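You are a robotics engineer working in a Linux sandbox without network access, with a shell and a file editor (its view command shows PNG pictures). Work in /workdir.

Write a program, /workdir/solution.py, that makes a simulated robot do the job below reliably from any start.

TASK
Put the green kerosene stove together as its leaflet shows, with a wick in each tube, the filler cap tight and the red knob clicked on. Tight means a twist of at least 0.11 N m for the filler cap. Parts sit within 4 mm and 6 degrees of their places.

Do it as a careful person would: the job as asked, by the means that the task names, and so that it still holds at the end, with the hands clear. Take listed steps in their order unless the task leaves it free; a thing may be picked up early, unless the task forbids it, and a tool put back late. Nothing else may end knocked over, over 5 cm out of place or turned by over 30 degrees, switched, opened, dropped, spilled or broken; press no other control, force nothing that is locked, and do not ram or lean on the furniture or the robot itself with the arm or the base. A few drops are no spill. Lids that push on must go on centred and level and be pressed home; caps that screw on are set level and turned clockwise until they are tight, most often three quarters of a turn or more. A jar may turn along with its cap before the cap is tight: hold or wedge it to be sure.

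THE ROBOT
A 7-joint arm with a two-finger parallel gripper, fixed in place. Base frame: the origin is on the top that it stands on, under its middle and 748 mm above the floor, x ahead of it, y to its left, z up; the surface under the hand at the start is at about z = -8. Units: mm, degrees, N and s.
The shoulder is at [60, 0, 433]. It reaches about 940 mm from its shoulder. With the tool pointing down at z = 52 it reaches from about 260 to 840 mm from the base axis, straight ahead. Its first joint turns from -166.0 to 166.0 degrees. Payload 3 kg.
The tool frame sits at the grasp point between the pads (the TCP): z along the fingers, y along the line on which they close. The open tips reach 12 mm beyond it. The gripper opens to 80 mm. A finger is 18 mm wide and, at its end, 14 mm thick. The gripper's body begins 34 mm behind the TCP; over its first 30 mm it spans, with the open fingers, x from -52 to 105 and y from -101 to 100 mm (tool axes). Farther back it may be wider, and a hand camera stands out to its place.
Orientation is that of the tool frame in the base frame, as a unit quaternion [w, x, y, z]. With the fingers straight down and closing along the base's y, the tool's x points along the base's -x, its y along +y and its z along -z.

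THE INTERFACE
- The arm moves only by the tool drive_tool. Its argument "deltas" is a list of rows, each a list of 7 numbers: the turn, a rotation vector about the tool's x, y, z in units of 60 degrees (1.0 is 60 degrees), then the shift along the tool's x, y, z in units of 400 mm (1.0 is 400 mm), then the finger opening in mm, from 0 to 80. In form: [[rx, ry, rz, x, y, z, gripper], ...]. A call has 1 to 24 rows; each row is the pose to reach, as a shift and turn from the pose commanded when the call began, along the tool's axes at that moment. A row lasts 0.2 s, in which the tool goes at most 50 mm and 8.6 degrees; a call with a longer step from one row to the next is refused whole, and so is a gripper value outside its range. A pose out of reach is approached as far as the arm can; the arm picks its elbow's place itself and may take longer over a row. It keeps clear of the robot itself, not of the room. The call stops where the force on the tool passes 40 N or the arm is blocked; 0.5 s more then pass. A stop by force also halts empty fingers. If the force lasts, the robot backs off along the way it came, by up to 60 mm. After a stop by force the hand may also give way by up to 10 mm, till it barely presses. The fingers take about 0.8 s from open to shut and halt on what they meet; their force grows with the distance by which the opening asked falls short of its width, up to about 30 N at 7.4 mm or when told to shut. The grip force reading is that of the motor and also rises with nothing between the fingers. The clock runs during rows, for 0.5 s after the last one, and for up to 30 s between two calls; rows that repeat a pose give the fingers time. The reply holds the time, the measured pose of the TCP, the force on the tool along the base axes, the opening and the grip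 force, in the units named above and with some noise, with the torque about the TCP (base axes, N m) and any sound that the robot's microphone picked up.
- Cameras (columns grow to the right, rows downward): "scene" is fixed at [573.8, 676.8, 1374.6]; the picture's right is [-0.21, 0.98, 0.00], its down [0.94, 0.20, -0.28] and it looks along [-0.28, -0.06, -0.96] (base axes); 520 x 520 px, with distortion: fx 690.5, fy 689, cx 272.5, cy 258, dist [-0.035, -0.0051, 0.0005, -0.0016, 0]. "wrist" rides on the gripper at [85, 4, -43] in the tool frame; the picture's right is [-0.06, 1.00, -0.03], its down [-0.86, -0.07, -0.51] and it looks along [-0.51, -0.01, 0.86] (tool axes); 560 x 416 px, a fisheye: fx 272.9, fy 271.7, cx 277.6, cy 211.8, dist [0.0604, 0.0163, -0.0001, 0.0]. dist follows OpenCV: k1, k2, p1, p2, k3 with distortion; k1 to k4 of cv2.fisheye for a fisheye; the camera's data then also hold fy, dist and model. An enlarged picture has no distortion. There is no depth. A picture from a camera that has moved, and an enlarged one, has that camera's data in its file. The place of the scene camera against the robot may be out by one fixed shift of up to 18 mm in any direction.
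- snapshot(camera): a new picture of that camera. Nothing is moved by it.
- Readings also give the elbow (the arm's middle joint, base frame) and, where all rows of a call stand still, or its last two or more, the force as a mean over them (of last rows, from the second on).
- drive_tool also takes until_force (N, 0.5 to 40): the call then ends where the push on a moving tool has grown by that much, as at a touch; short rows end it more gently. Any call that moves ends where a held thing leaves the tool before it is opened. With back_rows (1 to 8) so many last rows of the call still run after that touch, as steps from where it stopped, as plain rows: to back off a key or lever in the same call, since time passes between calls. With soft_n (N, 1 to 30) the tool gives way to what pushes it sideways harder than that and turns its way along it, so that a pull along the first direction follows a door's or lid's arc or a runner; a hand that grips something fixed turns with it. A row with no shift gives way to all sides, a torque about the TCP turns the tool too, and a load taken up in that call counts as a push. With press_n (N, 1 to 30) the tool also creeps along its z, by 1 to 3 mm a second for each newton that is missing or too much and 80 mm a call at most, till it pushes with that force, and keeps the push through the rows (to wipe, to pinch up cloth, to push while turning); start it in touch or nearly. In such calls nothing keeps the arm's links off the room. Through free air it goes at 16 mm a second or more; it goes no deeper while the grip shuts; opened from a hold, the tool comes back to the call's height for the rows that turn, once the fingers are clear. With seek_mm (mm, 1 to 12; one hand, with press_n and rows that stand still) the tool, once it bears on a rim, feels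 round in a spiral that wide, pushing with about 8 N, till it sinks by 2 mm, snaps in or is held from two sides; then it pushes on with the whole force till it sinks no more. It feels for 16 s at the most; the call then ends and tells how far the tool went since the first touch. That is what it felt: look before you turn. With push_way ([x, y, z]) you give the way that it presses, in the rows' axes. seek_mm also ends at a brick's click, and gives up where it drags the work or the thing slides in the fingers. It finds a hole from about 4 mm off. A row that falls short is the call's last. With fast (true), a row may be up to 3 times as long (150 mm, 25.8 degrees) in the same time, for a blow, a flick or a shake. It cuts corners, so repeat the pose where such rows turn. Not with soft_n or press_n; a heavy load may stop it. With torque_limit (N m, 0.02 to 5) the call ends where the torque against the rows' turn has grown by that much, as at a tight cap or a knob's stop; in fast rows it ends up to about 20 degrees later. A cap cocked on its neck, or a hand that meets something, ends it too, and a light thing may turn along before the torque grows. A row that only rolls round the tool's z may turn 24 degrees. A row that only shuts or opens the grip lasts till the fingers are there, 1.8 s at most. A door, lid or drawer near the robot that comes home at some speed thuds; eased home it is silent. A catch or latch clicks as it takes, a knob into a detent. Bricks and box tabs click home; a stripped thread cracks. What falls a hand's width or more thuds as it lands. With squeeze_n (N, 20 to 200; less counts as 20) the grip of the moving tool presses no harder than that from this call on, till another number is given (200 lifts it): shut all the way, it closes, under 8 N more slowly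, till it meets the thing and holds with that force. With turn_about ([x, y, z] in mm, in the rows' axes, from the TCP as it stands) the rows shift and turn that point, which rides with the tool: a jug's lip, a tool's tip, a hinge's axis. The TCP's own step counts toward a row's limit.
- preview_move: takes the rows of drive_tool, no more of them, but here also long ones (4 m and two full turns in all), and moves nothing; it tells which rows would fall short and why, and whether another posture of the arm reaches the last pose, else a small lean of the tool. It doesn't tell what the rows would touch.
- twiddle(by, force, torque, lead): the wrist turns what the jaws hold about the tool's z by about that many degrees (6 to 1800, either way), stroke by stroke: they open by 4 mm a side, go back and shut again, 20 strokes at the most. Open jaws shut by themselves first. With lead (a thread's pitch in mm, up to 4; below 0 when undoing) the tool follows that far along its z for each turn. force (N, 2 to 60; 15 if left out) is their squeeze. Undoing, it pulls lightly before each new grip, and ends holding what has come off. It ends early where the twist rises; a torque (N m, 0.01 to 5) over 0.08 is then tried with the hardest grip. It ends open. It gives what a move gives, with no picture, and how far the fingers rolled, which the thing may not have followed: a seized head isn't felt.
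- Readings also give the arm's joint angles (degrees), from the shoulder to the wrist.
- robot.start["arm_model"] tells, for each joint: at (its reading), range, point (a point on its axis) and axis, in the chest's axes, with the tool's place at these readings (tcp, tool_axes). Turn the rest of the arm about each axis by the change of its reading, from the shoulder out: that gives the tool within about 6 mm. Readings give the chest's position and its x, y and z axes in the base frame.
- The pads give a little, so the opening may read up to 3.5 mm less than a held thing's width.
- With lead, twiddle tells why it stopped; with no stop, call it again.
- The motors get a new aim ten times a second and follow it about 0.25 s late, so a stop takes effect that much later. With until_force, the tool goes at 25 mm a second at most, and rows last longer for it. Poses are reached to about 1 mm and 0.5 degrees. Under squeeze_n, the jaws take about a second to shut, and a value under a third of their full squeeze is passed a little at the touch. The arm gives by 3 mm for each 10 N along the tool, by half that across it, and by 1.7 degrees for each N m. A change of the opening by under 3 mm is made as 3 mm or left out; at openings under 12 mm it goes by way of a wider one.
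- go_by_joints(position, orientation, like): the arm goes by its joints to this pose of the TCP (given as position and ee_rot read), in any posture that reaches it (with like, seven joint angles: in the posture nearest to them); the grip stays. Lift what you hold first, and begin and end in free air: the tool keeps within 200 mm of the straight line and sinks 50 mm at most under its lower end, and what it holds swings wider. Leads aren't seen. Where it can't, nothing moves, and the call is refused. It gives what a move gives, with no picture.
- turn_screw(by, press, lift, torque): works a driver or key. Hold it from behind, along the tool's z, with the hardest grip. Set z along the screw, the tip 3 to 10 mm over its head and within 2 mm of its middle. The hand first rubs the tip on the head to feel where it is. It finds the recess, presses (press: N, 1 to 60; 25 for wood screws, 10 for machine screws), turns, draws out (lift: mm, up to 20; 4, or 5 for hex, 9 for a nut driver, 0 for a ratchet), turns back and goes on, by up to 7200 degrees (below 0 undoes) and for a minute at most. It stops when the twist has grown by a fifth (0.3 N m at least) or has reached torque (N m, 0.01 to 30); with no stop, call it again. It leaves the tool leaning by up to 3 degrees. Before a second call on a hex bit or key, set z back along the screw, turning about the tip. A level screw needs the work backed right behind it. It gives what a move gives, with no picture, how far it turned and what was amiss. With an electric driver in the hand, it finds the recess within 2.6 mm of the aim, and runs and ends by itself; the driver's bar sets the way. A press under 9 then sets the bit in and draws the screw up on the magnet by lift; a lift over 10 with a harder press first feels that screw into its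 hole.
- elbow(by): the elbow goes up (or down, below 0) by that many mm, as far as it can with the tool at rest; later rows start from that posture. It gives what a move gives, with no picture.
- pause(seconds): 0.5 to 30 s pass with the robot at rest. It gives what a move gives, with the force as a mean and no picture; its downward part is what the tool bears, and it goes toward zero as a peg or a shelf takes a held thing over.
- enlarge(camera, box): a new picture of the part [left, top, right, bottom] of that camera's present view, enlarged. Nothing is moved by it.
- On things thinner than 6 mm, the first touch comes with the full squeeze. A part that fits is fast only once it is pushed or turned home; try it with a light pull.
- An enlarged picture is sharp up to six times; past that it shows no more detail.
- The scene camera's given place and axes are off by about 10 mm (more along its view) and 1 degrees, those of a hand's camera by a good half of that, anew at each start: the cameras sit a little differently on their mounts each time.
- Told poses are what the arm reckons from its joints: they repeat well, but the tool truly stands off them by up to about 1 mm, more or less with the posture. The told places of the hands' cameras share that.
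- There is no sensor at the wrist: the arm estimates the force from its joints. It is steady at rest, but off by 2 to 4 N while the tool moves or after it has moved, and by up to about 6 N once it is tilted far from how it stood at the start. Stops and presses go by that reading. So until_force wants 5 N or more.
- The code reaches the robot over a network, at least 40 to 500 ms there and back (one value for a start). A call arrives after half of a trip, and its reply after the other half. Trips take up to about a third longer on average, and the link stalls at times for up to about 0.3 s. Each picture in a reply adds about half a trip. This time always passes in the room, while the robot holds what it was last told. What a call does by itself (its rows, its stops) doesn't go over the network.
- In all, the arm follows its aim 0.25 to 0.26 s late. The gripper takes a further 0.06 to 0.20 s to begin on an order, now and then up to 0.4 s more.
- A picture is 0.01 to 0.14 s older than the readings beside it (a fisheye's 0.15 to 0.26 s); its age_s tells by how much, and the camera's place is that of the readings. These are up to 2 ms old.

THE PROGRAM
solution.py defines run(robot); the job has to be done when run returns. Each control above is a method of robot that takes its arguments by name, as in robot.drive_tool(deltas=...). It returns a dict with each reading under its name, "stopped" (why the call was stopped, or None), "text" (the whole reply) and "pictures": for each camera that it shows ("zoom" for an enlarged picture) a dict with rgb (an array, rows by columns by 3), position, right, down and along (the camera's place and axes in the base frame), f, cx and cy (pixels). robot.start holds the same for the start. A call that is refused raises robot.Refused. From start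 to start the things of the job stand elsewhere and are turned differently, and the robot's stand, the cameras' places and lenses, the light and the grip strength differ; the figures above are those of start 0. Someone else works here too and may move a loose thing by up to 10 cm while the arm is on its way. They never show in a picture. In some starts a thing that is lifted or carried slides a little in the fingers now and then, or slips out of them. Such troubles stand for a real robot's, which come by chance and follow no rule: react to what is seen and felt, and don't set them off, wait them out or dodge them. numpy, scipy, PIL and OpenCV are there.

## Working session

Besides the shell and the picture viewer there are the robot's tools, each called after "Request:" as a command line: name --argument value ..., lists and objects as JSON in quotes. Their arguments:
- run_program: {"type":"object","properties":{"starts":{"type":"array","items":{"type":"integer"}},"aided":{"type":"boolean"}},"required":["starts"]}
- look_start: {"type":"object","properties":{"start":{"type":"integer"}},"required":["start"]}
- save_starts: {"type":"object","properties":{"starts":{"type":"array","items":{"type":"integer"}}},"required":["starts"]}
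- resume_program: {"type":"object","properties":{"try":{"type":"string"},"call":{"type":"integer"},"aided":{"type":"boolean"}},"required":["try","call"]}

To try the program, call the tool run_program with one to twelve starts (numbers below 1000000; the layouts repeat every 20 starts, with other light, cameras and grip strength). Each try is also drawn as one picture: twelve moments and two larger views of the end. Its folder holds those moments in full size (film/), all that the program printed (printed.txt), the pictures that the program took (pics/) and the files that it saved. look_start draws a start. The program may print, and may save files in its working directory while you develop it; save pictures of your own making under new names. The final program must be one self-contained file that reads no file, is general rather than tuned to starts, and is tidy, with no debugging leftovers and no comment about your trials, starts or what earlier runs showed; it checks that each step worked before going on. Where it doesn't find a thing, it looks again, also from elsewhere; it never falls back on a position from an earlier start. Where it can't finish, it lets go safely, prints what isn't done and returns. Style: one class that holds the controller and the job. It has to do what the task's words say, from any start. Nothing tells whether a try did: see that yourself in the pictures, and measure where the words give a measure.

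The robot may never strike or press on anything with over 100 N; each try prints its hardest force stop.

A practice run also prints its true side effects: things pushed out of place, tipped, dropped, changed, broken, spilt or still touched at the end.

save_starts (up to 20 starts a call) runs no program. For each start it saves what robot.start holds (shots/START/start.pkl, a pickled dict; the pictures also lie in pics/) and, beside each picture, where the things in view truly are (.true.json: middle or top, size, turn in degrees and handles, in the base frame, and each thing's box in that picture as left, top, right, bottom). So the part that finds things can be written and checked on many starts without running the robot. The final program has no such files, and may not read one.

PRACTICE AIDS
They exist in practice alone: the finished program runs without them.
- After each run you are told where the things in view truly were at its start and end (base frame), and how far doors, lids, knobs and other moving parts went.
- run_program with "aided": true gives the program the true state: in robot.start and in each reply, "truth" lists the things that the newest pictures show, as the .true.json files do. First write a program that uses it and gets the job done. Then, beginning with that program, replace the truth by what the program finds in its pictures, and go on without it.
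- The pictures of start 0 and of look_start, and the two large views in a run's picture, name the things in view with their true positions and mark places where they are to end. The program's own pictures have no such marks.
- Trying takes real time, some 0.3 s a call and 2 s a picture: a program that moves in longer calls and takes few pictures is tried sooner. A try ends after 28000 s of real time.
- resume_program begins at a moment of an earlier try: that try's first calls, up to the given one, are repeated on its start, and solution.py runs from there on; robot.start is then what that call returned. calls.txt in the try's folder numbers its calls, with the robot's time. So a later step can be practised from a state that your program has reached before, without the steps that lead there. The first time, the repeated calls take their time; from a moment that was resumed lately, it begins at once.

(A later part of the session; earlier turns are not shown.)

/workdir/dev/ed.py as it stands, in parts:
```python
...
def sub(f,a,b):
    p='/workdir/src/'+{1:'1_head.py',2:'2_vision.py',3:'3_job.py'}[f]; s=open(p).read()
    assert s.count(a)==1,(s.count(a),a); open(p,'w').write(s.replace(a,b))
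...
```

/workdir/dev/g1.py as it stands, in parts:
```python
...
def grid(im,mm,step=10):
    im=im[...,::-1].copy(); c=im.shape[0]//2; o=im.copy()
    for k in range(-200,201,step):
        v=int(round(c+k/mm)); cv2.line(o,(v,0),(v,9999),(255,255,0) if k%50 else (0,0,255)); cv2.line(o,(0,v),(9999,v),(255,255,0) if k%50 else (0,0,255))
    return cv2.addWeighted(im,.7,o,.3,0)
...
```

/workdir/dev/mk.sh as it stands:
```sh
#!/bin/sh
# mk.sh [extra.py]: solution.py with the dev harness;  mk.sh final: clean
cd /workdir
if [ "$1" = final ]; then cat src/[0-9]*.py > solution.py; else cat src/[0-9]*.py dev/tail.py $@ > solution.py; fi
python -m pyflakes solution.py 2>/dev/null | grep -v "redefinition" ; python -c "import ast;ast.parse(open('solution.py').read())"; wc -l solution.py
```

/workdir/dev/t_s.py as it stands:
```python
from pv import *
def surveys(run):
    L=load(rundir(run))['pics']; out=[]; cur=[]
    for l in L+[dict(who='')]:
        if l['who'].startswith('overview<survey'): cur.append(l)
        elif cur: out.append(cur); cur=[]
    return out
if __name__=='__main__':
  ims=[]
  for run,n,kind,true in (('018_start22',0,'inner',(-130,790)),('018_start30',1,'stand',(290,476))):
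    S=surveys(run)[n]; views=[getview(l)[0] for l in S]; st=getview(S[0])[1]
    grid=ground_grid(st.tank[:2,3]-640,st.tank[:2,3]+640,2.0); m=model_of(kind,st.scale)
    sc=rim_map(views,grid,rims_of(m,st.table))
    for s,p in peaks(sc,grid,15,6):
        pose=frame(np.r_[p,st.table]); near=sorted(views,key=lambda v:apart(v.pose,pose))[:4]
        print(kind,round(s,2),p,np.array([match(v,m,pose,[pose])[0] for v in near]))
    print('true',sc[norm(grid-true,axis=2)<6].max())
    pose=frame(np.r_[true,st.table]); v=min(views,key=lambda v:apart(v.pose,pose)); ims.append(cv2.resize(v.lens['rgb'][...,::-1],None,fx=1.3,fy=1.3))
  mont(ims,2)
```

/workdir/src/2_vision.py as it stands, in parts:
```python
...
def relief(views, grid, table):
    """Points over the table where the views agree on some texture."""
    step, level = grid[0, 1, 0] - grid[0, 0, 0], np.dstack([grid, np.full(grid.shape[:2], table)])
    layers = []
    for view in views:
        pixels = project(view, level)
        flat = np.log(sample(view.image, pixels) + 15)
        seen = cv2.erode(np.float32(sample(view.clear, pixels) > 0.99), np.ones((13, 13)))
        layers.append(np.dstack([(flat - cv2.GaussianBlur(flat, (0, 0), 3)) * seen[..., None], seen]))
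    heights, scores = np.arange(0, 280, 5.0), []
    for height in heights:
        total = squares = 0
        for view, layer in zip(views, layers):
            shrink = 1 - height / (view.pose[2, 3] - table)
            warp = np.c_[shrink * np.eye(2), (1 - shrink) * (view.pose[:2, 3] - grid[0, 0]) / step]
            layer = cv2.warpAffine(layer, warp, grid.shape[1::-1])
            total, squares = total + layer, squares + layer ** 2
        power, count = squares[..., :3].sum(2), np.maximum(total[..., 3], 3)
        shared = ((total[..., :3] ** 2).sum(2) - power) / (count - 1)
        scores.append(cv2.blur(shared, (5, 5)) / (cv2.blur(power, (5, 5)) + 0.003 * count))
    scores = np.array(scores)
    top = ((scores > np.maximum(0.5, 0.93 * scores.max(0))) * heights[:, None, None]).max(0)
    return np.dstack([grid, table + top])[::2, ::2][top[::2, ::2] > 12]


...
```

```bash
cd /workdir && sed -n 1,380p src/3_job.py
```

```text
# ---------------------------------------------------------------- the controller and the job

class StoveJob:
    """Drives the arm and assembles the stove. A step that goes wrong raises RuntimeError and is tried again."""

    def __init__(self, robot):
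        self.robot = robot
        self.reply = self.tool = self.aim = None
        self.clicked = False
        self.note(robot.start)
        self.opening = 80.0
        self.lens = robot.snapshot(camera="wrist")["pictures"]["wrist"]
        self.mount = inv(self.tool) @ camera_pose(self.lens)
        self.fix = np.eye(4)
        self.scale = 1.0
        self.table = 0.0
        self.tank = None
        self.fitted = []
        self.loose = []
        self.load = None
        self.clutter = np.zeros((0, 3))
        self.ground = PLATE
        self.stations = self.first_views = None
        self.last_seen = self.tool
        self.blocked = []

    # ------------------------------------------------------------ moving

    def note(self, reply):
        self.reply = reply
        self.tool = frame(reply["position"])
        self.tool[:3, :3] = Rotation.from_quat(np.roll(reply["ee_rot"], -1)).as_matrix()
        self.aim = self.tool
        self.clicked |= bool(re.search("heard:.*(snap|click)", reply.get("text", "")))

    def rows(self, poses):
        """Rows count from the commanded pose, which self.aim keeps track of."""
        changes = [inv(self.aim) @ pose for pose in poses]
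        return [np.r_[turn_of(change) / 60, change[:3, 3] / 400, self.opening].tolist() for change in changes]

    def drive(self, poses, **options):
        """One call through these poses."""
        self.note(self.robot.drive_tool(deltas=self.rows(poses), **options))
        miss = inv(poses[-1]) @ self.tool
        if not self.reply["stopped"] and "press_n" not in options and norm(miss[:3, 3]) < 8 and norm(turn_of(miss)) < 3:
            self.aim = poses[-1] @ frame(0.35 * miss[:3, 3], 0.35 * turn_of(miss))
        if self.load:
            self.last_seen = self.tool
            if self.reply["finger_gap"] < 0.4 * self.load.gap:
                self.load = None
                raise RuntimeError("it slipped out of the fingers")

    def follow(self, poses, **options):
        """Goes through the poses and tells whether it got to the last."""
        poses = in_rows(self.aim, poses)
        for first in range(0, len(poses), 23):
            leg = poses[first:first + 23]
            self.drive(leg + leg[-1:], **options)
            if self.reply["stopped"] or apart(leg[-1], self.tool) > 8:
                return False
        return True

    def move(self, goal, step=40, **options):
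        return self.follow(path(self.aim, goal, step), **options)

    def feel(self, goal, step=10):
        """Goes slowly to the goal, ending at a touch that is felt twice; tells whether it got there."""
        touched = None
        while not self.move(goal, step, until_force=6):
            if touched is not None and apart(touched, goal) < apart(self.tool, goal) + 1.5:
                return False
            touched, step = self.tool, min(step, 2.5)
        return True

    def settle(self, goal):
        for _ in range(3):
            if norm(goal[:2, 3] - self.tool[:2, 3]) > 0.5:
                self.move(goal, 5)

    def grip(self, squeeze=200):
        """Shuts the fingers and tells how wide they stay."""
        self.opening = 0.0
        for _ in range(3):
            self.drive([self.aim], squeeze_n=squeeze)
            if not self.reply["stopped"]:
                break
        return self.reply["finger_gap"]

    def release(self):
        self.opening, self.load = min(80.0, self.reply["finger_gap"] + 8), None
        for _ in range(3):
            self.drive([self.aim])
            if not self.reply["stopped"]:
                break

    def obstacles(self, *without):
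        """The tops of all that is known to stand around."""
        tops = [self.clutter, np.c_[PLATE, np.full(len(PLATE), 45)], circle(SHOULDER[:2], 85, 290, 40)]
        tops += [hull_of(part.model, part.pose) for part in self.loose if all(part is not other for other in without)]
        return np.vstack(tops + [hull_of(self.stove(), self.tank)])

    def nearby(self, pose, *without):
        tops = self.obstacles(*without)
        points = columns(tops[norm(tops[:, :2] - pose[:2, 3], axis=1) < 280], pose[2, 3] - 25)
        return points[np.unique(np.round(points / 5), axis=0, return_index=True)[1]]

    def route(self, goal):
        """Poses over all obstacles to the goal, or to as low over it as is clear. A load is carried low."""
        if self.tank is None:
            return path(self.aim, at_least(goal, 300), 35)
        spread, margin, least = (22, 12, 30) if self.load else (45, 30, 150)
        unseen = [around_base(around, radius, 280) for around in (self.stations[0] - 10, self.stations[-1] + 10)
                  for radius in range(100, 1000, 10)]
        below = skyline(np.vstack([self.obstacles(), unseen]), spread)

        def lift(placed):
            return (np.maximum(below(placed) + margin, self.table + least) - placed[:, 2]).max()

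        poses, heights = [self.aim] + long_path(self.aim, goal, 20), []
        for pose in poses:
            points = [box_points(*box, 15) for box in finger_boxes(self.reply["finger_gap"]) + body_boxes(pose)]
            points = np.vstack(points + ([hull_of(self.load.model, self.load.held)] if self.load else []))
            pose = raised(pose, lift(carry(pose, points)))
            heights.append(pose[2, 3] + max(0, lift(carry(eased(pose), points))))
        heights[0], heights[-1] = max(heights[0], self.aim[2, 3]), max(heights[-1], goal[2, 3])
        heights = np.minimum(np.maximum.accumulate(heights), np.maximum.accumulate(heights[::-1])[::-1])
        steps = np.abs(np.subtract.outer(range(len(poses)), range(len(poses))))
        heights = (heights - 20 * np.maximum(steps - 1, 0)).max(1)
        poses = [raised(pose, height - pose[2, 3]) for pose, height in zip(poses, heights)]
        return path(self.aim, poses[0], 25) + poses[1:]

    def rise(self, by):
        self.move(raised(self.aim, by), 10)

    def go_by_joints(self, goal, like):
        turn = np.roll(Rotation.from_matrix(goal[:3, :3]).as_quat(), 1)
        try:
            self.note(self.robot.go_by_joints(position=goal[:3, 3].tolist(), orientation=turn.tolist(), like=like))
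        except self.robot.Refused:
            self.move(goal)

    def swing(self, goal):
        """Climbs, and goes by the joints to a pose high in the air, into the posture with the elbow straight up."""
        place = self.tool[:3, 3]
        high = downward(around_base(azimuth(place), np.clip(distance_out(place), 380, 620), 380), heading_of(self.tool))
        if place[2] < 340 and not self.follow(self.route(high)):
            if self.reply["stopped"]:
                raise RuntimeError("the hand was stopped on its way up")
            self.go_by_joints(high, self.reply["joint angles"])
        self.go_by_joints(goal, [azimuth(goal[:3, 3]), 0, 0, 110, 0, 70, -45 - wrist_turn(goal)])

    def wound_up(self):
        aside = polar(1, azimuth(self.tool[:3, 3]) + 90) @ (self.reply["elbow"] - SHOULDER)[:2]
        return abs(aside) > 110 or abs(self.reply["joint angles"][2]) > 60 or abs(self.reply["joint angles"][4]) > 110

    def fly(self, goal):
        """Goes along the route to the goal, setting right an arm that has wound up."""
        for again in (False, True):
            if again or self.wound_up() and not self.load:
                around = np.clip(azimuth(self.tool[:3, 3]), -90, 90)
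                self.swing(downward(around_base(around, 520, 400), around + 45 + wrist_turn(goal)))
            if self.follow(self.route(goal)) or not self.reply["stopped"] and self.follow(self.route(goal)):
                return
            if self.reply["stopped"]:
                break
        self.blocked.append(goal)
        raise RuntimeError("the hand was stopped on its way")

    def lower(self, goal, step=10):
        if not self.feel(goal, step) and apart(goal, self.tool) > 3:
            raise RuntimeError("the hand met something on its way down")

    def best_in_reach(self, options):
        """The cheapest of some (cost, tool's pose, ...); a steep pose is first tried out without moving."""
        for option in sorted(options, key=lambda option: option[0])[:120]:
            if tilt_of(option[1]) > STEEP:
                return option
            poses = long_path(self.aim, raised(option[1], 150), 100)
            rows = self.rows([eased(pose) for pose in poses[::len(poses) // 20 + 1]] + [option[1]])
            if "every row is in reach" in self.robot.preview_move(deltas=rows)["text"]:
                return option
        raise RuntimeError("it is out of reach")

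    # ------------------------------------------------------------ looking

    def stove(self):
        return model_of("tank", self.scale, self.fitted)

    def look(self, point=None, radius=95):
        """A view from the wrist, enlarged around the point where that shows more."""
        half = np.inf
        if point is not None:
            eye = SimpleNamespace(lens=self.lens, pose=self.tool @ self.mount @ self.fix)
            half = self.lens["f"] * np.arctan(radius / norm(point - eye.pose[:3, 3]))
        if half < 165:
            middle = np.clip(project(eye, point), half, np.array(self.lens["rgb"].shape[1::-1]) - half)
            box = [int(edge) for edge in np.r_[middle - half, middle + half]]
            view = make_view(self.robot.enlarge(camera="wrist", box=box)["pictures"]["zoom"], self.fix)
        else:
            view = make_view(self.robot.snapshot(camera="wrist")["pictures"]["wrist"], self.fix)
        view.tool = view.told @ inv(self.mount)
        blank_hand(view, view.tool, self.reply["finger_gap"])
        return view

    def hover(self, around, radius, height, target):
        """Brings the camera high over the work, looking at the table the target's distance out."""
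        slant = np.degrees(np.arctan2(target - radius, height) - np.arctan2(-self.mount[0, 2], self.mount[2, 2]))
        self.swing(downward(around_base(around, radius, height), around, slant) @ frame(-self.mount[:3, 3]))

    def overview(self, around, radius):
        self.hover(around, radius, 540, 520)
        return self.look()

    def screens(self, *without):
        """What may hide things in a view."""
        parts = [part for part in self.loose if all(apart(part.pose, pose) > 15 for pose in without)]
        return [(part.model, part.pose) for part in parts] + [(self.stove(), self.tank)]

    def facing(self, point, heading, distance, pitch=0.0, roll=0.0):
        """The tool's pose from which its camera sees the point well clear of the fingers."""
        sight = distance * np.array([-np.sin(np.radians(26)), 0, np.cos(np.radians(26))])
        return downward(point, heading, pitch, roll) @ frame(-sight - self.mount[:3, 3])

    def inspect(self, model, pose, earlier=()):
        """A close view of what is expected at the pose, from a new side where little hides it."""
        middle, radius = ball_of(model, pose)
        radius = max(95, radius + 10)
        distance = max(2.1 * radius, (self.table + 250 - middle[2]) / 0.9)
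        screens = self.screens(pose)[:-1] if model.shape == "tank" else self.screens(pose)
        options = []
        for heading, pitch in product(heading_of(self.tool) + np.arange(0, 360, 20), (0, 20, -25, -50)):
            tool = self.facing(middle, heading, distance, pitch)
            eye = SimpleNamespace(pose=tool @ self.mount)
            if reachable(tool):
                covered = sum(hidden(eye, hull_of(model, pose), *screen).mean() for screen in screens)
                alike = sum(max(0, 1.5 - 2 * apart(eye.pose, view.pose) / distance) for view in earlier)
                turning = abs(wrist_turn(tool)) + abs(wrist_turn(tool) - wrist_turn(self.tool))
                options.append((covered + alike + abs(pitch) / 100 + turning / 1200, tool))
        if not options:
            raise RuntimeError("it can't be looked at")
        self.fly(cheapest(options)[1])
        view = self.look(middle, radius)
        view.screens = screens
        return view

    def calibrate(self):
        """Finds the tank, and by it the stove's size, the table's height and the camera mount's error."""
        start = np.clip(azimuth(self.tool[:3, 3]), -80, 80)
        for around in np.clip(start + np.array([0, -30, 30, -70, 70, 0]), -105, 105):
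            view = self.overview(around, 500)
            grid = ground_grid(view.pose[:2, 3] - 500, view.pose[:2, 3] + 500, 2.5)
            hints = [hint for size in np.arange(0.88, 1.12, 0.025)
                     for hint in peaks(rim_map([view], grid, rims_of(model_of("tank", size), -5)), grid, 100, 1)]
            if self.measure_tank(max(hints, key=lambda hint: hint[0])[1]):
                return
        raise RuntimeError("the tank was not found")

    def measure_tank(self, near):
        views, sightings = [], []
        for turn, distance, pitch, roll in ((0, 330, -15, 0), (-80, 230, 0, 0), (0, 230, -22, -22),
                                            (0, 230, -22, 22), (95, 230, 0, 0), (0, 230, 0, 0)):
            middle = np.r_[near, 80]
            if not self.move(self.facing(middle, azimuth(middle) + turn, distance, pitch, roll)):
                continue
            view = self.look(middle, 105)
            sighting = spot_bare_tank(view, near)
            if sighting[2] > 0.65:
                views.append(view)
                sightings.append(sighting)
                near = sightings[0][0][:2, 3]
            elif not views:
                return False
        if len(views) < 5:
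            return False
        fix, tank, scale, stray = solve_mount(views, sightings)
        if stray > 1.5 or abs(scale - 1) > 0.2:
            return False
        self.fix, self.tank, self.scale, self.table = fix, tank, scale, tank[2, 3]
        self.stations = azimuth(tank[:3, 3]) + np.arange(-80, 61, 10)
        return True

    def track_tank(self, view, give=1.5):
        """Follows the tank, which slides easily, and tells whether it has stayed about where it was."""
        pose = refine([view], self.stove(), self.tank, (give, give, 0, 0, 0, give / 1.5), reaches=(6, 4, 2.5, 2))
        quality = support(view, self.stove(), pose)
        for other, rival in spot(view, self.stove(), self.tank[:3, 3], 120) if quality < 0.6 else []:
            if rival > quality + 0.04:
                pose, quality = other, rival
        if quality < 0.42:
            raise RuntimeError("the tank isn't where it was")
        self.tank, before = pose, self.tank
        return apart(pose, before) < 6

    def wanted(self, kind):
        """How many parts of this kind are still to be found."""
        known = [k for k, _ in self.fitted] + [part.kind for part in self.loose + [self.load] if part]
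        return [k for k, _ in STEPS].count(kind) - known.count(kind)

    def survey(self, missing=None, effort=0):
        """Looks over the whole work place for the loose parts and for whatever else stands there."""
        views = [self.overview(around, (540, 440)[k % 2]) for k, around in enumerate(self.stations)]
        self.first_views = self.first_views or views
        rim = np.array([around_base(around + more, 960, 0) for around in self.stations for more in (-20, 0, 20)])
        grid = ground_grid(rim.min(0), rim.max(0), 2.0)
        self.clutter, self.loose = with_boards(relief(views, grid, self.table), self.table), []
        self.track_tank(self.inspect(self.stove(), self.tank))
        for kind in ("stand", "shield", "outer", "inner", "wick", "spreader", "knob", "cap"):
            if kind != missing or kind == "wick":
                self.find(kind, views, grid, 0)
        if missing:
            self.find_fallen(missing, views, grid, effort)
            self.find(missing, views, grid, effort)
        for model, pose in [(part.model, part.pose) for part in self.loose] + [(self.stove(), self.tank)]:
            self.clutter = self.clutter[inside(self.clutter, hull_of(model, pose)) < -14]
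            self.ground = np.vstack([self.ground, hull_of(model, pose)[:, :2]])

    def find(self, kind, views, grid, effort):
        """Has a close look at each place where the wide views suggest a standing part of this kind."""
        if not self.wanted(kind):
            return
        model = model_of("stored wick" if kind == "wick" else kind, self.scale)
        level = self.table + HOLDER_FLOOR * self.scale * (kind == "wick")
        hints = []
        for score, place in peaks(rim_map(views, grid, rims_of(model, level)) * self.surveyed(grid), grid, 15, 16):
            pose = frame(np.r_[place, level])
            fits = [match(view, model, pose, [pose])[0] + has_colour(view, model, pose) / 2
                    for view in sorted(views, key=lambda view: apart(view.pose, pose))[:6]]
            if not self.taken(pose):
                hints.append((score + np.mean(sorted(fits)[3:]) - max(0, apart(pose, self.tank) - 400) / 600, pose))
        for _, hint in sorted(hints, key=lambda hint: -hint[0])[:3 + self.wanted(kind) + effort]:
            close = []
            while len(close) < 2 and self.wanted(kind) and not self.taken(hint):
                try:
                    close.append(self.inspect(model, hint, close))
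                except RuntimeError:
                    break
                for pose, quality in spot(close[-1], model, hint[:3, 3], *((100, 12) if kind == "wick" else (20, 2))):
                    if quality > 0.72 and self.wanted(kind) and not self.taken(pose):
                        self.loose.append(SimpleNamespace(kind=kind, model=model, pose=pose))

    def find_fallen(self, kind, views, grid, effort):
        """Searches where the wide views show something new, the nearer to where the part was lost the sooner."""
        middle, radius = ball_of(model_of(kind, self.scale), frame((0, 0, self.table)))
        on_tank = norm(grid - self.tank[:2, 3], axis=2) < 108 * self.scale
        change = cv2.GaussianBlur(novelty(self.first_views, views, grid, middle[2] + 60 * on_tank), (0, 0), radius / 3)
        change = change * self.surveyed(grid) / (1 + on_tank + (norm(grid - self.last_seen[:2, 3], axis=2) / 500) ** 2)
        for _, place in peaks(change, grid, 40 + radius, 2 + 2 * effort):
            if self.wanted(kind):
                self.search(kind, place, max(0.85 - 0.05 * effort, 0.68))

    def search(self, kind, place, least=0.72):
        """Looks from four sides for a part that lies anyhow near this place, on the table or on the stove."""
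        model, near, views = model_of(kind, self.scale), frame(np.r_[place, self.table]), []
        (middle, radius), out = ball_of(model, near), distance_out(place)
        for aside, back in ((-230, 80), (0, -80), (0, 270), (230, 80)):
            around = np.clip(azimuth(place) + bearing((out, aside)), self.stations[0] - 10, self.stations[-1] + 10)
            self.hover(around, np.clip(out - back, 330, 680), 430, out)
            views.append(self.look(middle, radius + 75))
            views[-1].screens = self.screens()
        known = [self.seat_pose(seat) for other, seat in self.fitted if other == kind]
        known += [part.pose for part in self.loose if part.kind == kind]
        heights = (0, 55, 110) if apart(near, self.tank) < 150 + radius else (0,)
        found = [(-quality, pose) for height in heights
                 for pose, quality in spot_fallen(views, model, near[:3, 3] + (0, 0, height), self.table, known)
                 if quality > least and hull_of(model, pose)[:, 2].min() < self.table + heights[-1] + 40]
        if found:
            pose = rested(model, cheapest(found)[1], self.table)
            self.loose.append(SimpleNamespace(kind=kind, model=model, pose=pose))

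    def surveyed(self, places, margin=-8):
        """Which places lie in the arm's reach and, by this angle, inside the sector that the wide views cover."""
        x, y = np.moveaxis(places - SHOULDER[:2], -1, 0)
        aside = np.abs(np.degrees(np.arctan2(y, x)) - self.stations.mean())
        return (aside < np.ptp(self.stations) / 2 - margin) & (np.abs(np.hypot(x, y) - 535) < 385)

    def taken(self, pose):
        return apart(pose, self.tank) < 105 * self.scale or any(apart(pose, part.pose) < 15 for part in self.loose)
```

```bash
cd /workdir && sed -n 381,740p src/3_job.py
```

```text
    # ------------------------------------------------------------ picking up

    def grips(self, part):
        """All ways to take a part, as (tool's pose, grasp, part's pose). A sleeve's top is the end that is taken."""
        pose = part.pose if part.kind == "stand" else part.pose @ spin(bearing(part.pose[2]))
        turned_over = upended(pose, GRASPS[part.kind].mirror * self.scale)
        hull = hull_of(part.model, pose)
        floor = hull[:, 2].min() + 1.5
        pitches = range(-102, 103, 6) if tilt_of(pose) > 10 else range(-28, 29, 7)
        headings = range(0, 360, 15 if part.kind == "stand" else 10)
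        holds = [(GRASPS[part.kind], pose), (GRASPS_FROM_BELOW[part.kind], turned_over)]
        if part.kind == "inner" and tilt_of(pose) > 60:
            holds += [(INNER_BY_WALL, pose), (INNER_BY_WALL, turned_over)]
        for hold, end in holds:
            for pitch, heading, side in product(pitches, headings, {-hold.aside, hold.aside}):
                height = hold.tips * self.scale + polar(6, abs(pitch)).sum()
                tool = end @ downward(np.r_[polar(side * self.scale, heading + 90), height], heading, pitch)
                tool = tool @ frame((0, 0, -6))
                lift = max(0, floor - tips_height(tool, hold.width * self.scale + 15))
                tool = frame(lift * np.r_[-end[:2, 2], 1]) @ tool
                if tilt_of(tool) > 112 and abs(tool[2, 1]) < 0.6 and lift < 12.5:
                    yield tool, hold, end if part.kind in SLEEVES else pose
        for pitch, heading in product(range(-28, 29, 7), headings) if tilt_of(pose) > 60 else ():
            tool = downward(ball_of(part.model, pose)[0], heading, pitch)
            width = np.ptp(hull @ tool[:3, 1])
            if width < 65 and abs(tool[:, 1] @ pose[:, 2]) > 0.97:
                yield raised(tool, max(0, floor - tips_height(tool, 0))), grasp(0, width / self.scale, 0), pose

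    def plan_grip(self, part, *without):
        """The grip that leaves the hand room and is nearest to the part's axis, as (cost, *grip, strain)."""
        hull, options = hull_of(part.model, part.pose), []
        points = self.nearby(frame(np.r_[hull[:, :2].mean(0), hull[:, 2].max() / 2]), part, *without)
        for tool, hold, pose in [grip for grip in self.grips(part) if reachable(grip[0])]:
            own = np.vstack([hull, columns(hull[norm(hull[:, :2] - tool[:2, 3], axis=1) > 30], tool[2, 3])])
            strain = self.strain(tool, hold.width * self.scale + 15, np.vstack([points, own]) if hold.aside else points)
            options.append((strain + righting(inv(tool) @ pose) + 20 * abs(tool[2, 1]), tool, hold, pose, strain))
        return self.best_in_reach(options)

    def strain(self, tool, opening, points):
        """A cost for how awkward a pose of the hand is, or has proved to be."""
        failed = sum(apart(tool, other) < 60 and norm(turn_of(inv(other) @ tool)) < 35 for other in self.blocked)
        return crowding(tool, opening, points, self.table) + (wrist_turn(tool) / 90) ** 2 + 10 * failed

    def pick(self, kind):
        """Takes a part so that it can be put on. One that has fallen over is stood up first."""
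        leave = [kind, "wick"]
        for _ in range(7):
            if not self.load:
                self.take(self.choose(kind, leave))
            if self.load.kind == kind and self.load.upright:
                return
            leave.append(self.load.kind)
            self.search(self.load.kind, self.set_down(kind))
        raise RuntimeError("it could not be stood up")

    def choose(self, kind, leave):
        """The part of this kind that is easiest to get at, or else a loose neighbour that is in its way."""
        plans = [(*self.plan_grip(part), part) for part in self.loose if part.kind == kind]
        if not plans:
            raise RuntimeError("it was not found")
        *_, strain, part = cheapest(plans)
        if strain > 18:
            plans += [(self.plan_grip(part, other)[0] + self.plan_grip(other)[0] + 12, other) for other in self.loose
                      if other.kind not in leave and apart(other.pose, part.pose) < 260]
        return cheapest(plans)[-1]

    def free_places(self, due):
        """Places on the table where the load leaves room around the stove and the parts, as (cost, place)."""
        radius = max(40, rims_of(self.load.model, 0)[0][0] if self.load.kind != "wick" else 0)
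        beside = self.clutter[inside(self.clutter, self.ground) > -150, :2]
        grid = ground_grid(self.tank[:2, 3] - 450, self.tank[:2, 3] + 450, 10)
        places, tops = grid.reshape(-1, 2), self.obstacles()
        room = np.min([KDTree(tops[:, :2]).query(places)[0], KDTree(tops[tops[:, 2] > 200, :2]).query(places)[0] - 90,
                       inside(places, np.vstack([self.ground, beside]))], axis=0) - radius
        cost = (norm(places - self.tool[:2, 3], axis=1) / 40 + np.abs(norm(places - SHOULDER[:2], axis=1) - 520) / 20
                + np.maximum(60 - room, 0) / 4 + 5 * np.maximum(15 - room, 0))
        for pose, wanted in [(part.pose, 130 if part.kind == due else 70) for part in self.loose] + [(self.tank, 160)]:
            cost += np.maximum(wanted + radius - norm(places - pose[:2, 3], axis=1), 0) / 2
        merit = self.surveyed(grid, 15) / (1 + cost.reshape(grid.shape[:2]))
        return [(1 / score, place) for score, place in peaks(merit, grid, 40, 8)]

    def stances(self):
        """Some poses of the tool that rest the load on the table at the origin, as (cost, pose)."""
        stances = []
        for pitch in range(-80, 81, 2):
            pose = downward((0, 0, 0), 0, pitch) @ self.load.held
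            foot = np.r_[ball_of(self.load.model, pose)[0][:2], hull_of(self.load.model, pose)[:, 2].min()]
            tool = downward((0, 0, self.table) - foot, 0, pitch)
            tool = raised(tool, max(0, self.table + 1 - tips_height(tool, 0)))
            if crowding(frame((500, 0, 0)) @ tool, 0, self.clutter[:0], self.table) < 1:
                stances.append((tilt_of(pose) / 2 + 10 * (tilt_of(pose) > 101), tool))
        return sorted(stances, key=lambda stance: stance[0])[:17:4]

    def set_down(self, due):
        """Sets the load on the table, as nearly upright as the hand allows and out of the way of the kind of part
        that is due. Tells where."""
        self.track_load(self.look())
        options, stances = [], self.stances()
        for cost, place in self.free_places(due):
            points = self.nearby(frame(np.r_[place, self.table]))
            if not self.load.upright:
                again = [downward(np.r_[place, self.table + 22], heading, PITCHES[0]) for heading in range(0, 360, 20)]
                cost += min([self.strain(tool, 45, points) for tool in again if reachable(tool)] + [60])
            for heading, (lean, stance) in product(range(0, 360, 15), stances):
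                tool = frame(np.r_[place, 0], (0, 0, heading)) @ stance
                if reachable(tool):
                    options.append((cost / 2 + lean + self.strain(tool, self.load.gap + 10, points), tool, place))
        _, tool, place = self.best_in_reach(options)
        self.fly(tool)
        self.feel(raised(tool, -2), 3)
        self.release()
        self.move(self.aim @ frame((0, 0, -35)), 6)
        self.rise(100)
        return place

    def take(self, part):
        _, grip, hold, part.pose, _ = self.plan_grip(part)
        held, back = inv(grip) @ part.pose, frame((0, 0, -30 * (tilt_of(part.pose) > 15) * bool(hold.aside)))
        self.opening, self.last_seen = hold.width * self.scale + 15, part.pose
        self.fly(raised(grip @ back, 90))
        self.confirm(part)
        self.lower(raised(part.pose @ inv(held) @ back, 40))
        self.confirm(part)
        if back[2, 3]:
            self.lower(part.pose @ inv(held) @ back, 3)
        self.lower(part.pose @ inv(held), 3)
        gap, upright = self.grip(), tilt_of(held) > 150
        if not max(0.25, upright * hold.width * self.scale - 4) < gap < hold.width * self.scale + 2.5:
            raise RuntimeError("the fingers did not close on it")
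        self.loose = [other for other in self.loose if other is not part]
        self.load = SimpleNamespace(kind=part.kind, gap=gap, held=inv(self.tool) @ part.pose, upright=upright,
                                    model=model_of("held wick" if part.kind == "wick" else part.kind, self.scale))
        self.load.held[1, 3] = held[1, 3]
        self.rise(30)

    def confirm(self, part):
        """Makes sure that a part still stands where it was seen, unless it is hidden from here."""
        hull = hull_of(part.model, part.pose)
        view = self.look(hull.mean(0), max(95, 1.1 * ball_of(part.model, part.pose)[1]))
        view.screens = self.screens(part.pose)
        if len(outline(part.model, part.pose, view)[0]) < 20:
            return
        pose = refine([view], part.model, part.pose, (0.6, 0.6, 0, 0, 0, 0.5), frame(hull.mean(0)), (6, 4, 2.5))
        if support(view, part.model, pose) < 0.5:
            raise RuntimeError("it isn't where it was")
        part.pose = pose

    # ------------------------------------------------------------ putting on

    def track_load(self, view):
        """Finds how the part sits between the fingers, where it may have slid, swung or, held by its wall, turned."""
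        slide, yaw = (0, 8) if GRASPS[self.load.kind].aside else (1 if self.load.kind == "wick" else 5, 0)
        trials = [view.tool @ frame((x, 0, z), (0, swing, 0) + turn * self.load.held[:3, 2]) @ self.load.held
                  for x, turn in product(range(-slide, slide + 1), range(-yaw, yaw + 1))
                  for z, swing in product(range(-4, 10), range(-15, 16))]
        pose, _ = refit(view, self.load.model, view.tool @ self.load.held, trials,
                        (slide / 6 + yaw / 10, 0.3, 1, 0.7, 1.5, 0.7 + yaw / 10), view.tool)
        self.load.held = inv(view.tool) @ pose

    def plan_turn(self, seat):
        """By how much the part is best turned on its seat, for the hand's sake."""
        points, options = self.nearby(seat), []
        for turn in range(0, 360, 120 if self.load.kind == "stand" else 10):
            tool = seat @ spin(turn) @ inv(self.load.held)
            options.append((self.strain(tool, self.load.gap + 10, points) - 100 * reachable(tool)
                            + abs(wrist_turn(tool) - wrist_turn(self.tool)) / 180, turn))
        return min(options)[1]

    def seat_pose(self, seat):
        return self.tank @ frame(self.scale * np.array(seat))

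    def seated_tool(self, seat, turn):
        """Where the tool stands when what it holds is on its seat."""
        return self.seat_pose(seat) @ spin(turn) @ inv(self.load.held)

    def lowest(self, tool, kind):
        """The tool's pose, raised as far as is needed to keep the finger tips off the stove."""
        return raised(tool, max(0, self.table + GRASPS[kind].floor * self.scale - tips_height(tool, -28)))

    def line_up(self, give):
        view = self.look()
        self.track_load(view)
        view.screens = [(self.load.model, view.tool @ self.load.held)]
        if not self.track_tank(view, give):
            raise RuntimeError("the tank has been moved")

    def place(self, kind, seat):
        """Lowers what the hand holds into its seat and lets it go there."""
        clear, guided = self.scale * np.array(ENTRIES[kind])
        turn = self.plan_turn(self.seat_pose(seat))
        self.fly(self.seated_tool(seat, turn))
        self.line_up(1.5)
        self.move(at_least(self.seated_tool(seat, turn), self.aim[2, 3]), 10)
        self.lower(raised(self.seated_tool(seat, turn), clear))
        self.line_up(0.3)
        goal = self.seated_tool(seat, turn)
        self.settle(raised(goal, clear))
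        self.clicked = False
        if not self.feel(self.lowest(raised(goal, -1), kind), 2.5) and self.tool[2, 3] > goal[2, 3] + guided:
            self.drive([self.aim] * 3, press_n=8, seek_mm=3, push_way=(-self.aim[2, :3]).tolist())
            if self.tool[2, 3] > goal[2, 3] + guided:
                raise RuntimeError("it did not go down into its seat")
        self.release()
        self.rise(25)

    def press(self, point, forces):
        """Presses on a point with the shut fingers, harder and harder until something clicks."""
        place = point + (0, 0, 12)
        points = self.nearby(frame(place))
        tool = min((downward(place, heading) for heading in range(0, 360, 10)),
                   key=lambda pose: self.strain(pose, 0, points) - 100 * reachable(pose))
        self.fly(tool)
        self.opening = 0.0
        self.lower(raised(tool, 6))
        self.feel(raised(tool, -1), 2)
        for force in forces:
            if not self.clicked:
                self.drive([self.aim] * 8, press_n=force)
        self.rise(35)

    def plan_strokes(self, place):
        """The heading from which the hand can turn clockwise about this place, and by how much."""
        points = self.nearby(frame(place))
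        headings = azimuth(place) + 45 + np.arange(140, -121, -10)
        costs = [self.strain(downward(place, heading), 38 * self.scale, points) for heading in headings]
        _, first, count = min((max(costs[first:first + count + 1]) - count / 2, first, count)
                              for count in range(3, 13) for first in range(len(headings) - count))
        return headings[first], 10 * count

    def twist(self):
        """Tries the cap with a short turn. Its twist is the torque that goes when the fingers open."""
        self.grip(24)
        self.drive([self.aim @ spin(angle) for angle in (2, 4, 6)])
        held = self.reply["ft_torque"][2]
        self.release()
        return held - self.reply["ft_torque"][2]

    def tighten(self, seat):
        """Screws the cap down in strokes that leave the hand room, until it is measured to be tight."""
        place = carry(self.seat_pose(seat), (0, 0, 12 + 10 * self.scale))
        heading, stroke = self.plan_strokes(place)
        opening = GRASPS["cap"].width * self.scale + 9
        self.fly(downward(place, heading))
        self.opening = opening
        self.lower(downward(place + (0, 0, 3), heading))
        for turn in range(0, 1440, stroke):
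            self.opening = opening
            self.drive([self.aim])
            if not self.move(downward(place + (0, 0, max(0, 3 - turn / 180)), heading)):
                break
            self.note(self.robot.twiddle(by=stroke, force=20, torque=1.45 * TIGHT, lead=2))
            if "twist" in (self.reply["stopped"] or ""):
                if any(self.twist() > 1.2 * TIGHT for _ in range(6)):
                    return
            elif self.reply["stopped"]:
                break
        raise RuntimeError("it did not get tight")

    def locate(self, kind, seat):
        """Looks for the part on or over its seat; gives its pose, or None."""
        model = model_of(kind, self.scale)
        view = self.inspect(model, self.seat_pose(seat))
        view.screens[-1] = (model, self.seat_pose(seat))
        self.track_tank(view)
        view.screens[-1] = (self.stove(), self.tank)
        leans = [0] if kind == "wick" else range(-8, 9, 2)
        trials = [self.seat_pose(seat) @ frame((0, 0, height), (a, b, 0))
                  for height, a, b in product(range(0, ENTRIES[kind][0], 2), leans, leans)]
        pose, quality = refit(view, model, self.seat_pose(seat), trials, (0.5, 0.5, 1, 1, 1, 0))
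        if kind != "wick":
            return pose if quality > 0.55 else None
        empty_tube = brassiness(view, pose, 31 * self.scale) > brassiness(view, self.tank, 103 * self.scale) + 0.52
        return pose if quality > 0.68 and not empty_tube else None

    def is_home(self, pose, seat):
        return pose is not None and apart(pose, self.seat_pose(seat)) < 2.5 and tilt_of(pose) < 4

    def secure(self, kind, seat, pose):
        """Tightens, clicks, nudges or sets anew a part that is on its seat, and tells whether it is home then."""
        if kind == "cap":
            self.tighten(seat)
        elif kind == "knob":
            self.press(carry(pose, (0, 0, 17.8 * self.scale)), (14, 22, 30, 30))
            if not self.clicked:
                raise RuntimeError("it did not click")
        elif self.is_home(pose, seat):
            return True
        elif kind == "wick":
            self.clicked = False
            self.press(carry(pose, (0, 0, 54 * self.scale)), (6,))
        else:
            self.take(SimpleNamespace(kind=kind, model=model_of(kind, self.scale), pose=pose))
            self.place(kind, seat)
        return self.is_home(self.locate(kind, seat), seat)

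    # ------------------------------------------------------------ the job

    def withdraw(self):
        """Gets the hand up and clear, after a setback or at the end."""
        self.blocked.append(self.tool)
        for _ in range(3):
            try:
                if not self.load and self.opening < 1:
                    self.release()
                self.rise(30)
                return self.fly(at_least(self.aim, 300))
            except (RuntimeError, self.robot.Refused) as why:
                print(f"While drawing back: {why}")

    def let_go(self):
        """Puts down what the hand still holds when the job can't be finished."""
        for _ in range(3):
            try:
                if self.load:
                    self.set_down(None)
            except (RuntimeError, self.robot.Refused) as why:
                print(f"While letting go: {why}")
                self.withdraw()

    def fit(self, kind, seat):
        """One step of the leaflet."""
        for attempt in range(6):
            try:
                pose = self.locate(kind, seat) if attempt and not self.load else None
                if pose is None:
                    if not self.first_views:
                        self.survey()
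                    elif attempt and not self.load:
                        self.survey(kind, attempt)
                    self.pick(kind)
                    self.place(kind, seat)
                    pose = self.locate(kind, seat)
                if pose is None or not self.secure(kind, seat, pose):
                    raise RuntimeError("it does not sit on its seat")
                return self.fitted.append((kind, seat))
            except (RuntimeError, self.robot.Refused) as why:
                print(f"{NAMES[kind]}: {why}")
                self.withdraw()
        raise RuntimeError(f"the {NAMES[kind]} could not be put on")

    def assemble(self):
        try:
            self.calibrate()
            for kind, seat in STEPS:
                self.fit(kind, seat)
            print("The stove is put together.")
        except (RuntimeError, self.robot.Refused) as why:
            print(f"Stopped: {why}. Not done:", ", ".join(NAMES[kind] for kind, _ in STEPS[len(self.fitted):]))
            self.let_go()
        self.withdraw()


def run(robot):
    StoveJob(robot).assemble()
```

```bash
cd /workdir && cat dev/t_mem.py dev/ed.py dev/tail.py dev/x6.py dev/fk.py dev/rs.sh dev/ev.sh dev/sm.sh; ls runs | tail -30; df -h /workdir | tail -1
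```

```text
from t_s import *
import tracemalloc
S=surveys('024_start41')[0]; views=[getview(l)[0] for l in S]; st=getview(S[0])[1]; stations=azimuth(st.tank[:3,3])+np.arange(-80,61,10)
rim = np.array([around_base(around + more, 960, 0) for around in stations for more in (-20, 0, 20)]); g=ground_grid(rim.min(0), rim.max(0), 2.0); print(g.shape)
tracemalloc.start()
for name,f in (('relief',lambda:relief(views,g,st.table)),('rim',lambda:rim_map(views,g,rims_of(model_of('cap',1),0))),('nov',lambda:novelty(views,views,g,5))):
    tracemalloc.reset_peak(); t=time.time(); r=f(); print(name,r.shape,'%.0f MB %.1fs'%(tracemalloc.get_traced_memory()[1]/1e6,time.time()-t))
import re
def sub(f,a,b):
    p='/workdir/src/'+{1:'1_head.py',2:'2_vision.py',3:'3_job.py'}[f]; s=open(p).read()
    assert s.count(a)==1,(s.count(a),a); open(p,'w').write(s.replace(a,b))
def fn(f,name,new):
    """replace a function/method by new text (may hold several defs, or be empty)"""
    p='/workdir/src/'+{1:'1_head.py',2:'2_vision.py',3:'3_job.py'}[f]; s=open(p).read(); import ast
    n=[n for top in ast.parse(s).body for n in ([top]+(top.body if isinstance(top,ast.ClassDef) else [])) if isinstance(n,ast.FunctionDef) and n.name==name]; assert len(n)==1,name
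    n=n[0]; L=s.split('\n'); a=min([n.lineno]+[d.lineno for d in n.decorator_list])-1; b=n.end_lineno
    if not new.strip():
        while b<len(L)-1 and not L[b].strip(): b+=1
    L[a:b]=new.strip('\n').split('\n') if new.strip() else []; open(p,'w').write('\n'.join(L))


# ================================================================ development harness
import pickle, traceback, time, sys
np.set_printoptions(precision=1, suppress=True, linewidth=200)
_NM={'cap':'filler cap','knob':'wick knob','spreader':'flame spreader','stand':'pot stand','shield':'heat shield','outer':'outer flame sleeve','inner':'inner flame sleeve','wick':'stove wick','stored wick':'stove wick','tank':'stove tank'}
_L=SimpleNamespace(f=None,pics=[],job=None,n=0,t=0)
def _log(*a):
    print(*a,file=_L.f,flush=True)
def _who(n=3):
    f=sys._getframe(2); out=[]
    while f:
        if isinstance(f.f_locals.get('self'),StoveJob) and f.f_code.co_name not in('drive','assemble','fit','look','move') and f.f_code.co_name[0] not in '<_': out.append(f.f_code.co_name)
        f=f.f_back
    return '<'.join(out[:n])
class _Proxy:
    def __init__(s,r): s.r=r; s.start=r.start; s.Refused=r.Refused
    def __getattr__(s,name):
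        def call(**k):
            _L.n+=1
            r=getattr(s.r,name)(**k)
            if name in('snapshot','enlarge'):
                p=list(r['pictures'].values())[0]; p['idx']=len(_L.pics); p['truth']=r.get('truth'); j=_L.job
                q=dict(p); q['rgb']=cv2.imencode('.png',p['rgb'])[1]
                _L.pics.append(dict(pic=q,who=_who(),fits=[],call=_L.n,state=pickle.dumps({a:b for a,b in vars(j).items() if not callable(b) and a not in('robot','lens','reply','clutter','first_views','ground')}) if j else None,gap=j and j.reply['finger_gap']))
            elif 'position' in r:
                ex=[l[:330] for l in r['text'].split('\n') if not l.startswith(('time','position','ee_rot','contact_f','ft_t','finger_','joint','elbow','chest','mean f','stops so'))]
                ex=[e[:60] if e.startswith('stopped in row') and 'force on the tool' in e else e for e in ex]
                T=frame(); T[:3,:3]=Rotation.from_quat(np.roll(r['ee_rot'],-1)).as_matrix()
                _log('%d t%.0f'%(_L.n,r['time']),_who(),name if name!='drive_tool' else '',np.array(r['position']),'h%.0f'%heading_of(T),'F',np.array(r['contact_force']),'Mz',r['ft_torque'][2],'g',r['finger_gap'],r['finger_force'],'el%.0f,%.0f'%(r['elbow'][2],np.dot(np.array(r['elbow'][:2])-SHOULDER[:2],polar(1,azimuth(np.array(r['position']))+90))),'j%.0f,%.0f,%.0f,%.0f,%.0f,%.0f'%tuple(np.array(r['joint angles'])[[0,1,2,4,5,6]]),*ex,*(['STOP='+str(r['stopped'])[:25]] if name=='twiddle' else []))
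            elif 'every row is in' not in r['text']: _log(_L.n,name,r['text'][:200].replace(chr(10),' '))
            return r
        return call
_support=support
def support(view,model,pose,*a,**k):
    q=_support(view,model,pose,*a,**k); i=view.lens.get('idx')
    if sys._getframe(1).f_code.co_name in('<lambda>','<genexpr>') or i is None: return q
    _L.pics[i]['fits'].append((model,pose,q,list(view.screens)))
    top=max(d.high for d in SHAPES[model.shape]) if model.shape!='stand' else 143
    c=carry(pose,[0,0,top/2*model.scale]); T=[t for t in view.lens.get('truth') or [] if t['name']==_NM.get(model.shape)]
    e=''
    if T:
        t=min(T,key=lambda t:norm(c-t['centre'])); e='err %s tilt %s'%(c-t['centre'],t['tilt'])+(' yaw %.1f'%(wrap(3*(bearing(pose[:,0])-t['yaw']))/3) if model.shape in('tank','stand') else '')
    x=''
    if 'track_load' in _who():
        d=inv(view.tool)@pose@inv(_L.job.load.held); x='slide %s %s'%(d[:3,3],turn_of(d))
    _log('   #%d'%i,_who(2),model.shape,'%.2f'%q,pose[:3,3],'tilt %.1f'%tilt_of(pose),'yaw %.1f'%bearing(pose[:,0]) if model.shape in('tank','stand') else '',e,x)
    return q
_polish=polish
def polish(views,model,pose):
    pose,q=_polish(views,model,pose); top=max(d.high for d in SHAPES[model.shape]) if model.shape!='stand' else 143
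    c=carry(pose,[0,0,top/2*model.scale]); T=[t for v in views for t in v.lens.get('truth') or [] if t['name']==_NM.get(model.shape)]
    t=T and min(T,key=lambda t:norm(c-t['centre']))
    for v in views: _L.pics[v.lens['idx']]['fits'].append((model,pose,q,list(v.screens)))
    _L.pol.append((q,'#%d %s q%.2f %s tilt %.0f'%(views[0].lens['idx'],model.shape,q,c,tilt_of(pose))+(' err %s tilt %s'%(c-t['centre'],t['tilt']) if t else '')))
    return pose,q
_sf=spot_fallen
def spot_fallen(*a):
    _L.pol=[(0,'nothing')]; r=_sf(*a); _log('   FALLEN',a[2],max(_L.pol)[1]); return r
_print=print
def print(*a,**k):
    _print(*a,**k)
    if 'file' not in k: _log('!!',*a)
def _wrapm(name,fmt):
    f=getattr(StoveJob,name)
    def _g(self,*a,**k):
        r=f(self,*a,**k); _log('  >',name,fmt(self,r,*a)); return r
    setattr(StoveJob,name,_g)
_wrapm('plan_grip',lambda j,r,p,*a:'%s cost %.1f strain %.1f turn %.0f tilt %.0f slant %.0f'%(p.kind,r[0],r[4],wrist_turn(r[1]),180-tilt_of(r[1]),180-tilt_of(inv(r[1])@r[3])))
_wrapm('twist',lambda j,r:'%.2f'%r)
_wrapm('plan_strokes',lambda j,r,p:'%s cost %s'%(r,np.array([crowding(downward(p,r[0]-k),38*j.scale,j.nearby(frame(p)),j.table) for k in range(0,r[1]+1,10)])))
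_wrapm('plan_turn',lambda j,r,s:'cost %.1f'%crowding(s@spin(r)@inv(j.load.held),j.load.gap+10,j.nearby(s),j.table))
_wrapm('measure_tank',lambda j,r,*a:'%s s %.3f table %.1f'%(r,j.scale,j.table))
def run(robot):
    _L.f=open('dev.txt','w'); t0=time.time()
    try:
        _L.job=StoveJob(_Proxy(robot))
        _main(_L.job)
    except Exception:
        print(traceback.format_exc()[-700:])
    finally:
        pickle.dump(dict(pics=_L.pics,clutter=_L.job.clutter,lens=_L.job.lens),open('log.pkl','wb'))
        _log('real',time.time()-t0,'cpu',time.process_time())
def _main(j): j.assemble()
_bir=StoveJob.best_in_reach
def _b(self,options):
    r=_bir(self,options)
    if sys._getframe(1).f_code.co_name=='set_down': _log('  > set_down %s cost %.1f (best %.1f) turn %.0f tilt %.0f part tilt %.0f'%(self.load.kind,r[0],cheapest(options)[0],wrist_turn(r[1]),180-tilt_of(r[1]),tilt_of(r[1]@self.load.held)),r[2])
    return r
StoveJob.best_in_reach=_b
def _main(j):
    r=j.robot.r; h0=heading_of(j.tool); good=[]
    for z in (320,450,600):
      for xy in ((100,300),(200,250),(200,350),(150,450),(150,550)):
        line=''
        for dh in (-60,0,70,140):
            g=downward((*xy,z),h0+dh); P=in_rows(j.aim,[g]); t=r.preview_move(deltas=j.rows(P[:24]))['text']
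            ok='every row is in' in t; m=re.search(r'rows? (\d+)',t); line+=' OK' if ok else ' %s/%d'%(m and m[1],len(P))
            if ok: good.append(g)
        _log(z,xy,line)
    _log(t[:500])
    if good:
        j.follow([good[0]]); j.swing(downward(around_base(70,500,450),70))
from off import *
def fk(d,q):
    M=d['arm_model']; T=np.eye(4); P=[]
    for a,b,p,ax in zip(q,M['at'],M['point'],M['axis']):
        P.append(carry(T,p)+(0,0,433)); T=T@frame(p,(a-b)*np.array(ax))@frame(-np.array(p))
    return carry(T,M['tcp'])+(0,0,433),T[:3,:3]@M['tool_axes'][2],P
if __name__=='__main__':
  np.set_printoptions(precision=0)
  for s in (42,75):
    d=pickle.load(open(f'shots/{s}/start.pkl','rb')); q0=np.array(d['joint angles']); q1=np.array([80,0,0,110,0,70,0])
    for t in np.linspace(0,1,6):
        p,z,P=fk(d,q0+t*(q1-q0)); print(s,p,z*100,P[3],P[4])
#!/bin/sh
# rs.sh RUNno: events per start
for d in runs/$1*; do echo "== ${d#runs/} $(grep -n 'RESULT\|!!\|INJECT' $d/dev.txt | grep -v injected | cut -c1-70 | sed 's/!! [a-z ]*: /!/; s/[0-9]*:RESULT ok.*/ok/; s/RESULT //; s/INJECT /+/' | tr '\n' '|')"; done
#!/bin/sh
# ev.sh RUNdir from to: recovery events
sed -n "$2,$3p" runs/$1/dev.txt | grep 'FALLEN\|> plan_grip\|> set_down\|!!\|INJECT\|grip<take\|release<set_down' | sed 's/ el[0-9][-0-9,]* j[-0-9,]*//; s/ Mz [-0-9.]*//; s/ F \[[^]]*\]//; s/FALLEN \[[^]]*\]/FALLEN/; s/  */ /g' | uniq | cut -c1-${W:-120}
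#!/bin/sh
# sm.sh RUN_prefix pattern [B] [A]: compact grep in the logs
grep -n -B${3:-0} -A${4:-0} -- "$2" runs/$1*/dev.txt | sed 's/^runs.[0-9]*_start//; s/.dev.txt//; s/ el[0-9][-0-9,]* j[-0-9,]*//; s/: the force on the tool changed.*/ TOUCH/; s/  */ /g' | cut -c1-${W:-170}
023_start2
023_start4
024_start41
024_start42
024_start44
024_start50
024_start53
024_start54
024_start55
024_start56
024_start57
024_start58
024_start59
024_start60
025_start1
025_start10
025_start14
025_start15
025_start16
025_start17
025_start19
025_start2
025_start42
025_start53
026_start42
028_start42
028_start75
029_start2
030_start42
030_start75
/dev/vda        252G   16G   66G  19% /
```

```bash
cd /workdir/dev && cat > p22.py <<'EOF'
from ed import *
sub(2,'''        scores.append(cv2.blur(shared, (5, 5)) / (cv2.blur(power, (5, 5)) + 0.003 * count))
    scores = np.array(scores)
    top = ((scores > np.maximum(0.5, 0.93 * scores.max(0))) * heights[:, None, None]).max(0)
    return np.dstack([grid, table + top])[::2, ::2][top[::2, ::2] > 12]''','''        scores.append((cv2.blur(shared, (5, 5)) / (cv2.blur(power, (5, 5)) + 0.003 * count))[::2, ::2].copy())
    least, top = np.maximum(0.5, 0.93 * np.max(scores, axis=0)), 0
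    for height, score in zip(heights, scores):
        top = np.where(score > least, height, top)
    return np.dstack([grid[::2, ::2], table + top])[top > 12]''')
EOF
python p22.py && cd .. && dev/mk.sh && python dev/t_mem.py; dev/mk.sh final
```

```text
1615 solution.py
(660, 925, 2)
relief (8609, 3) 286 MB 5.6s
rim (660, 925) 82 MB 2.3s
nov (660, 925) 95 MB 3.4s
1525 solution.py
```

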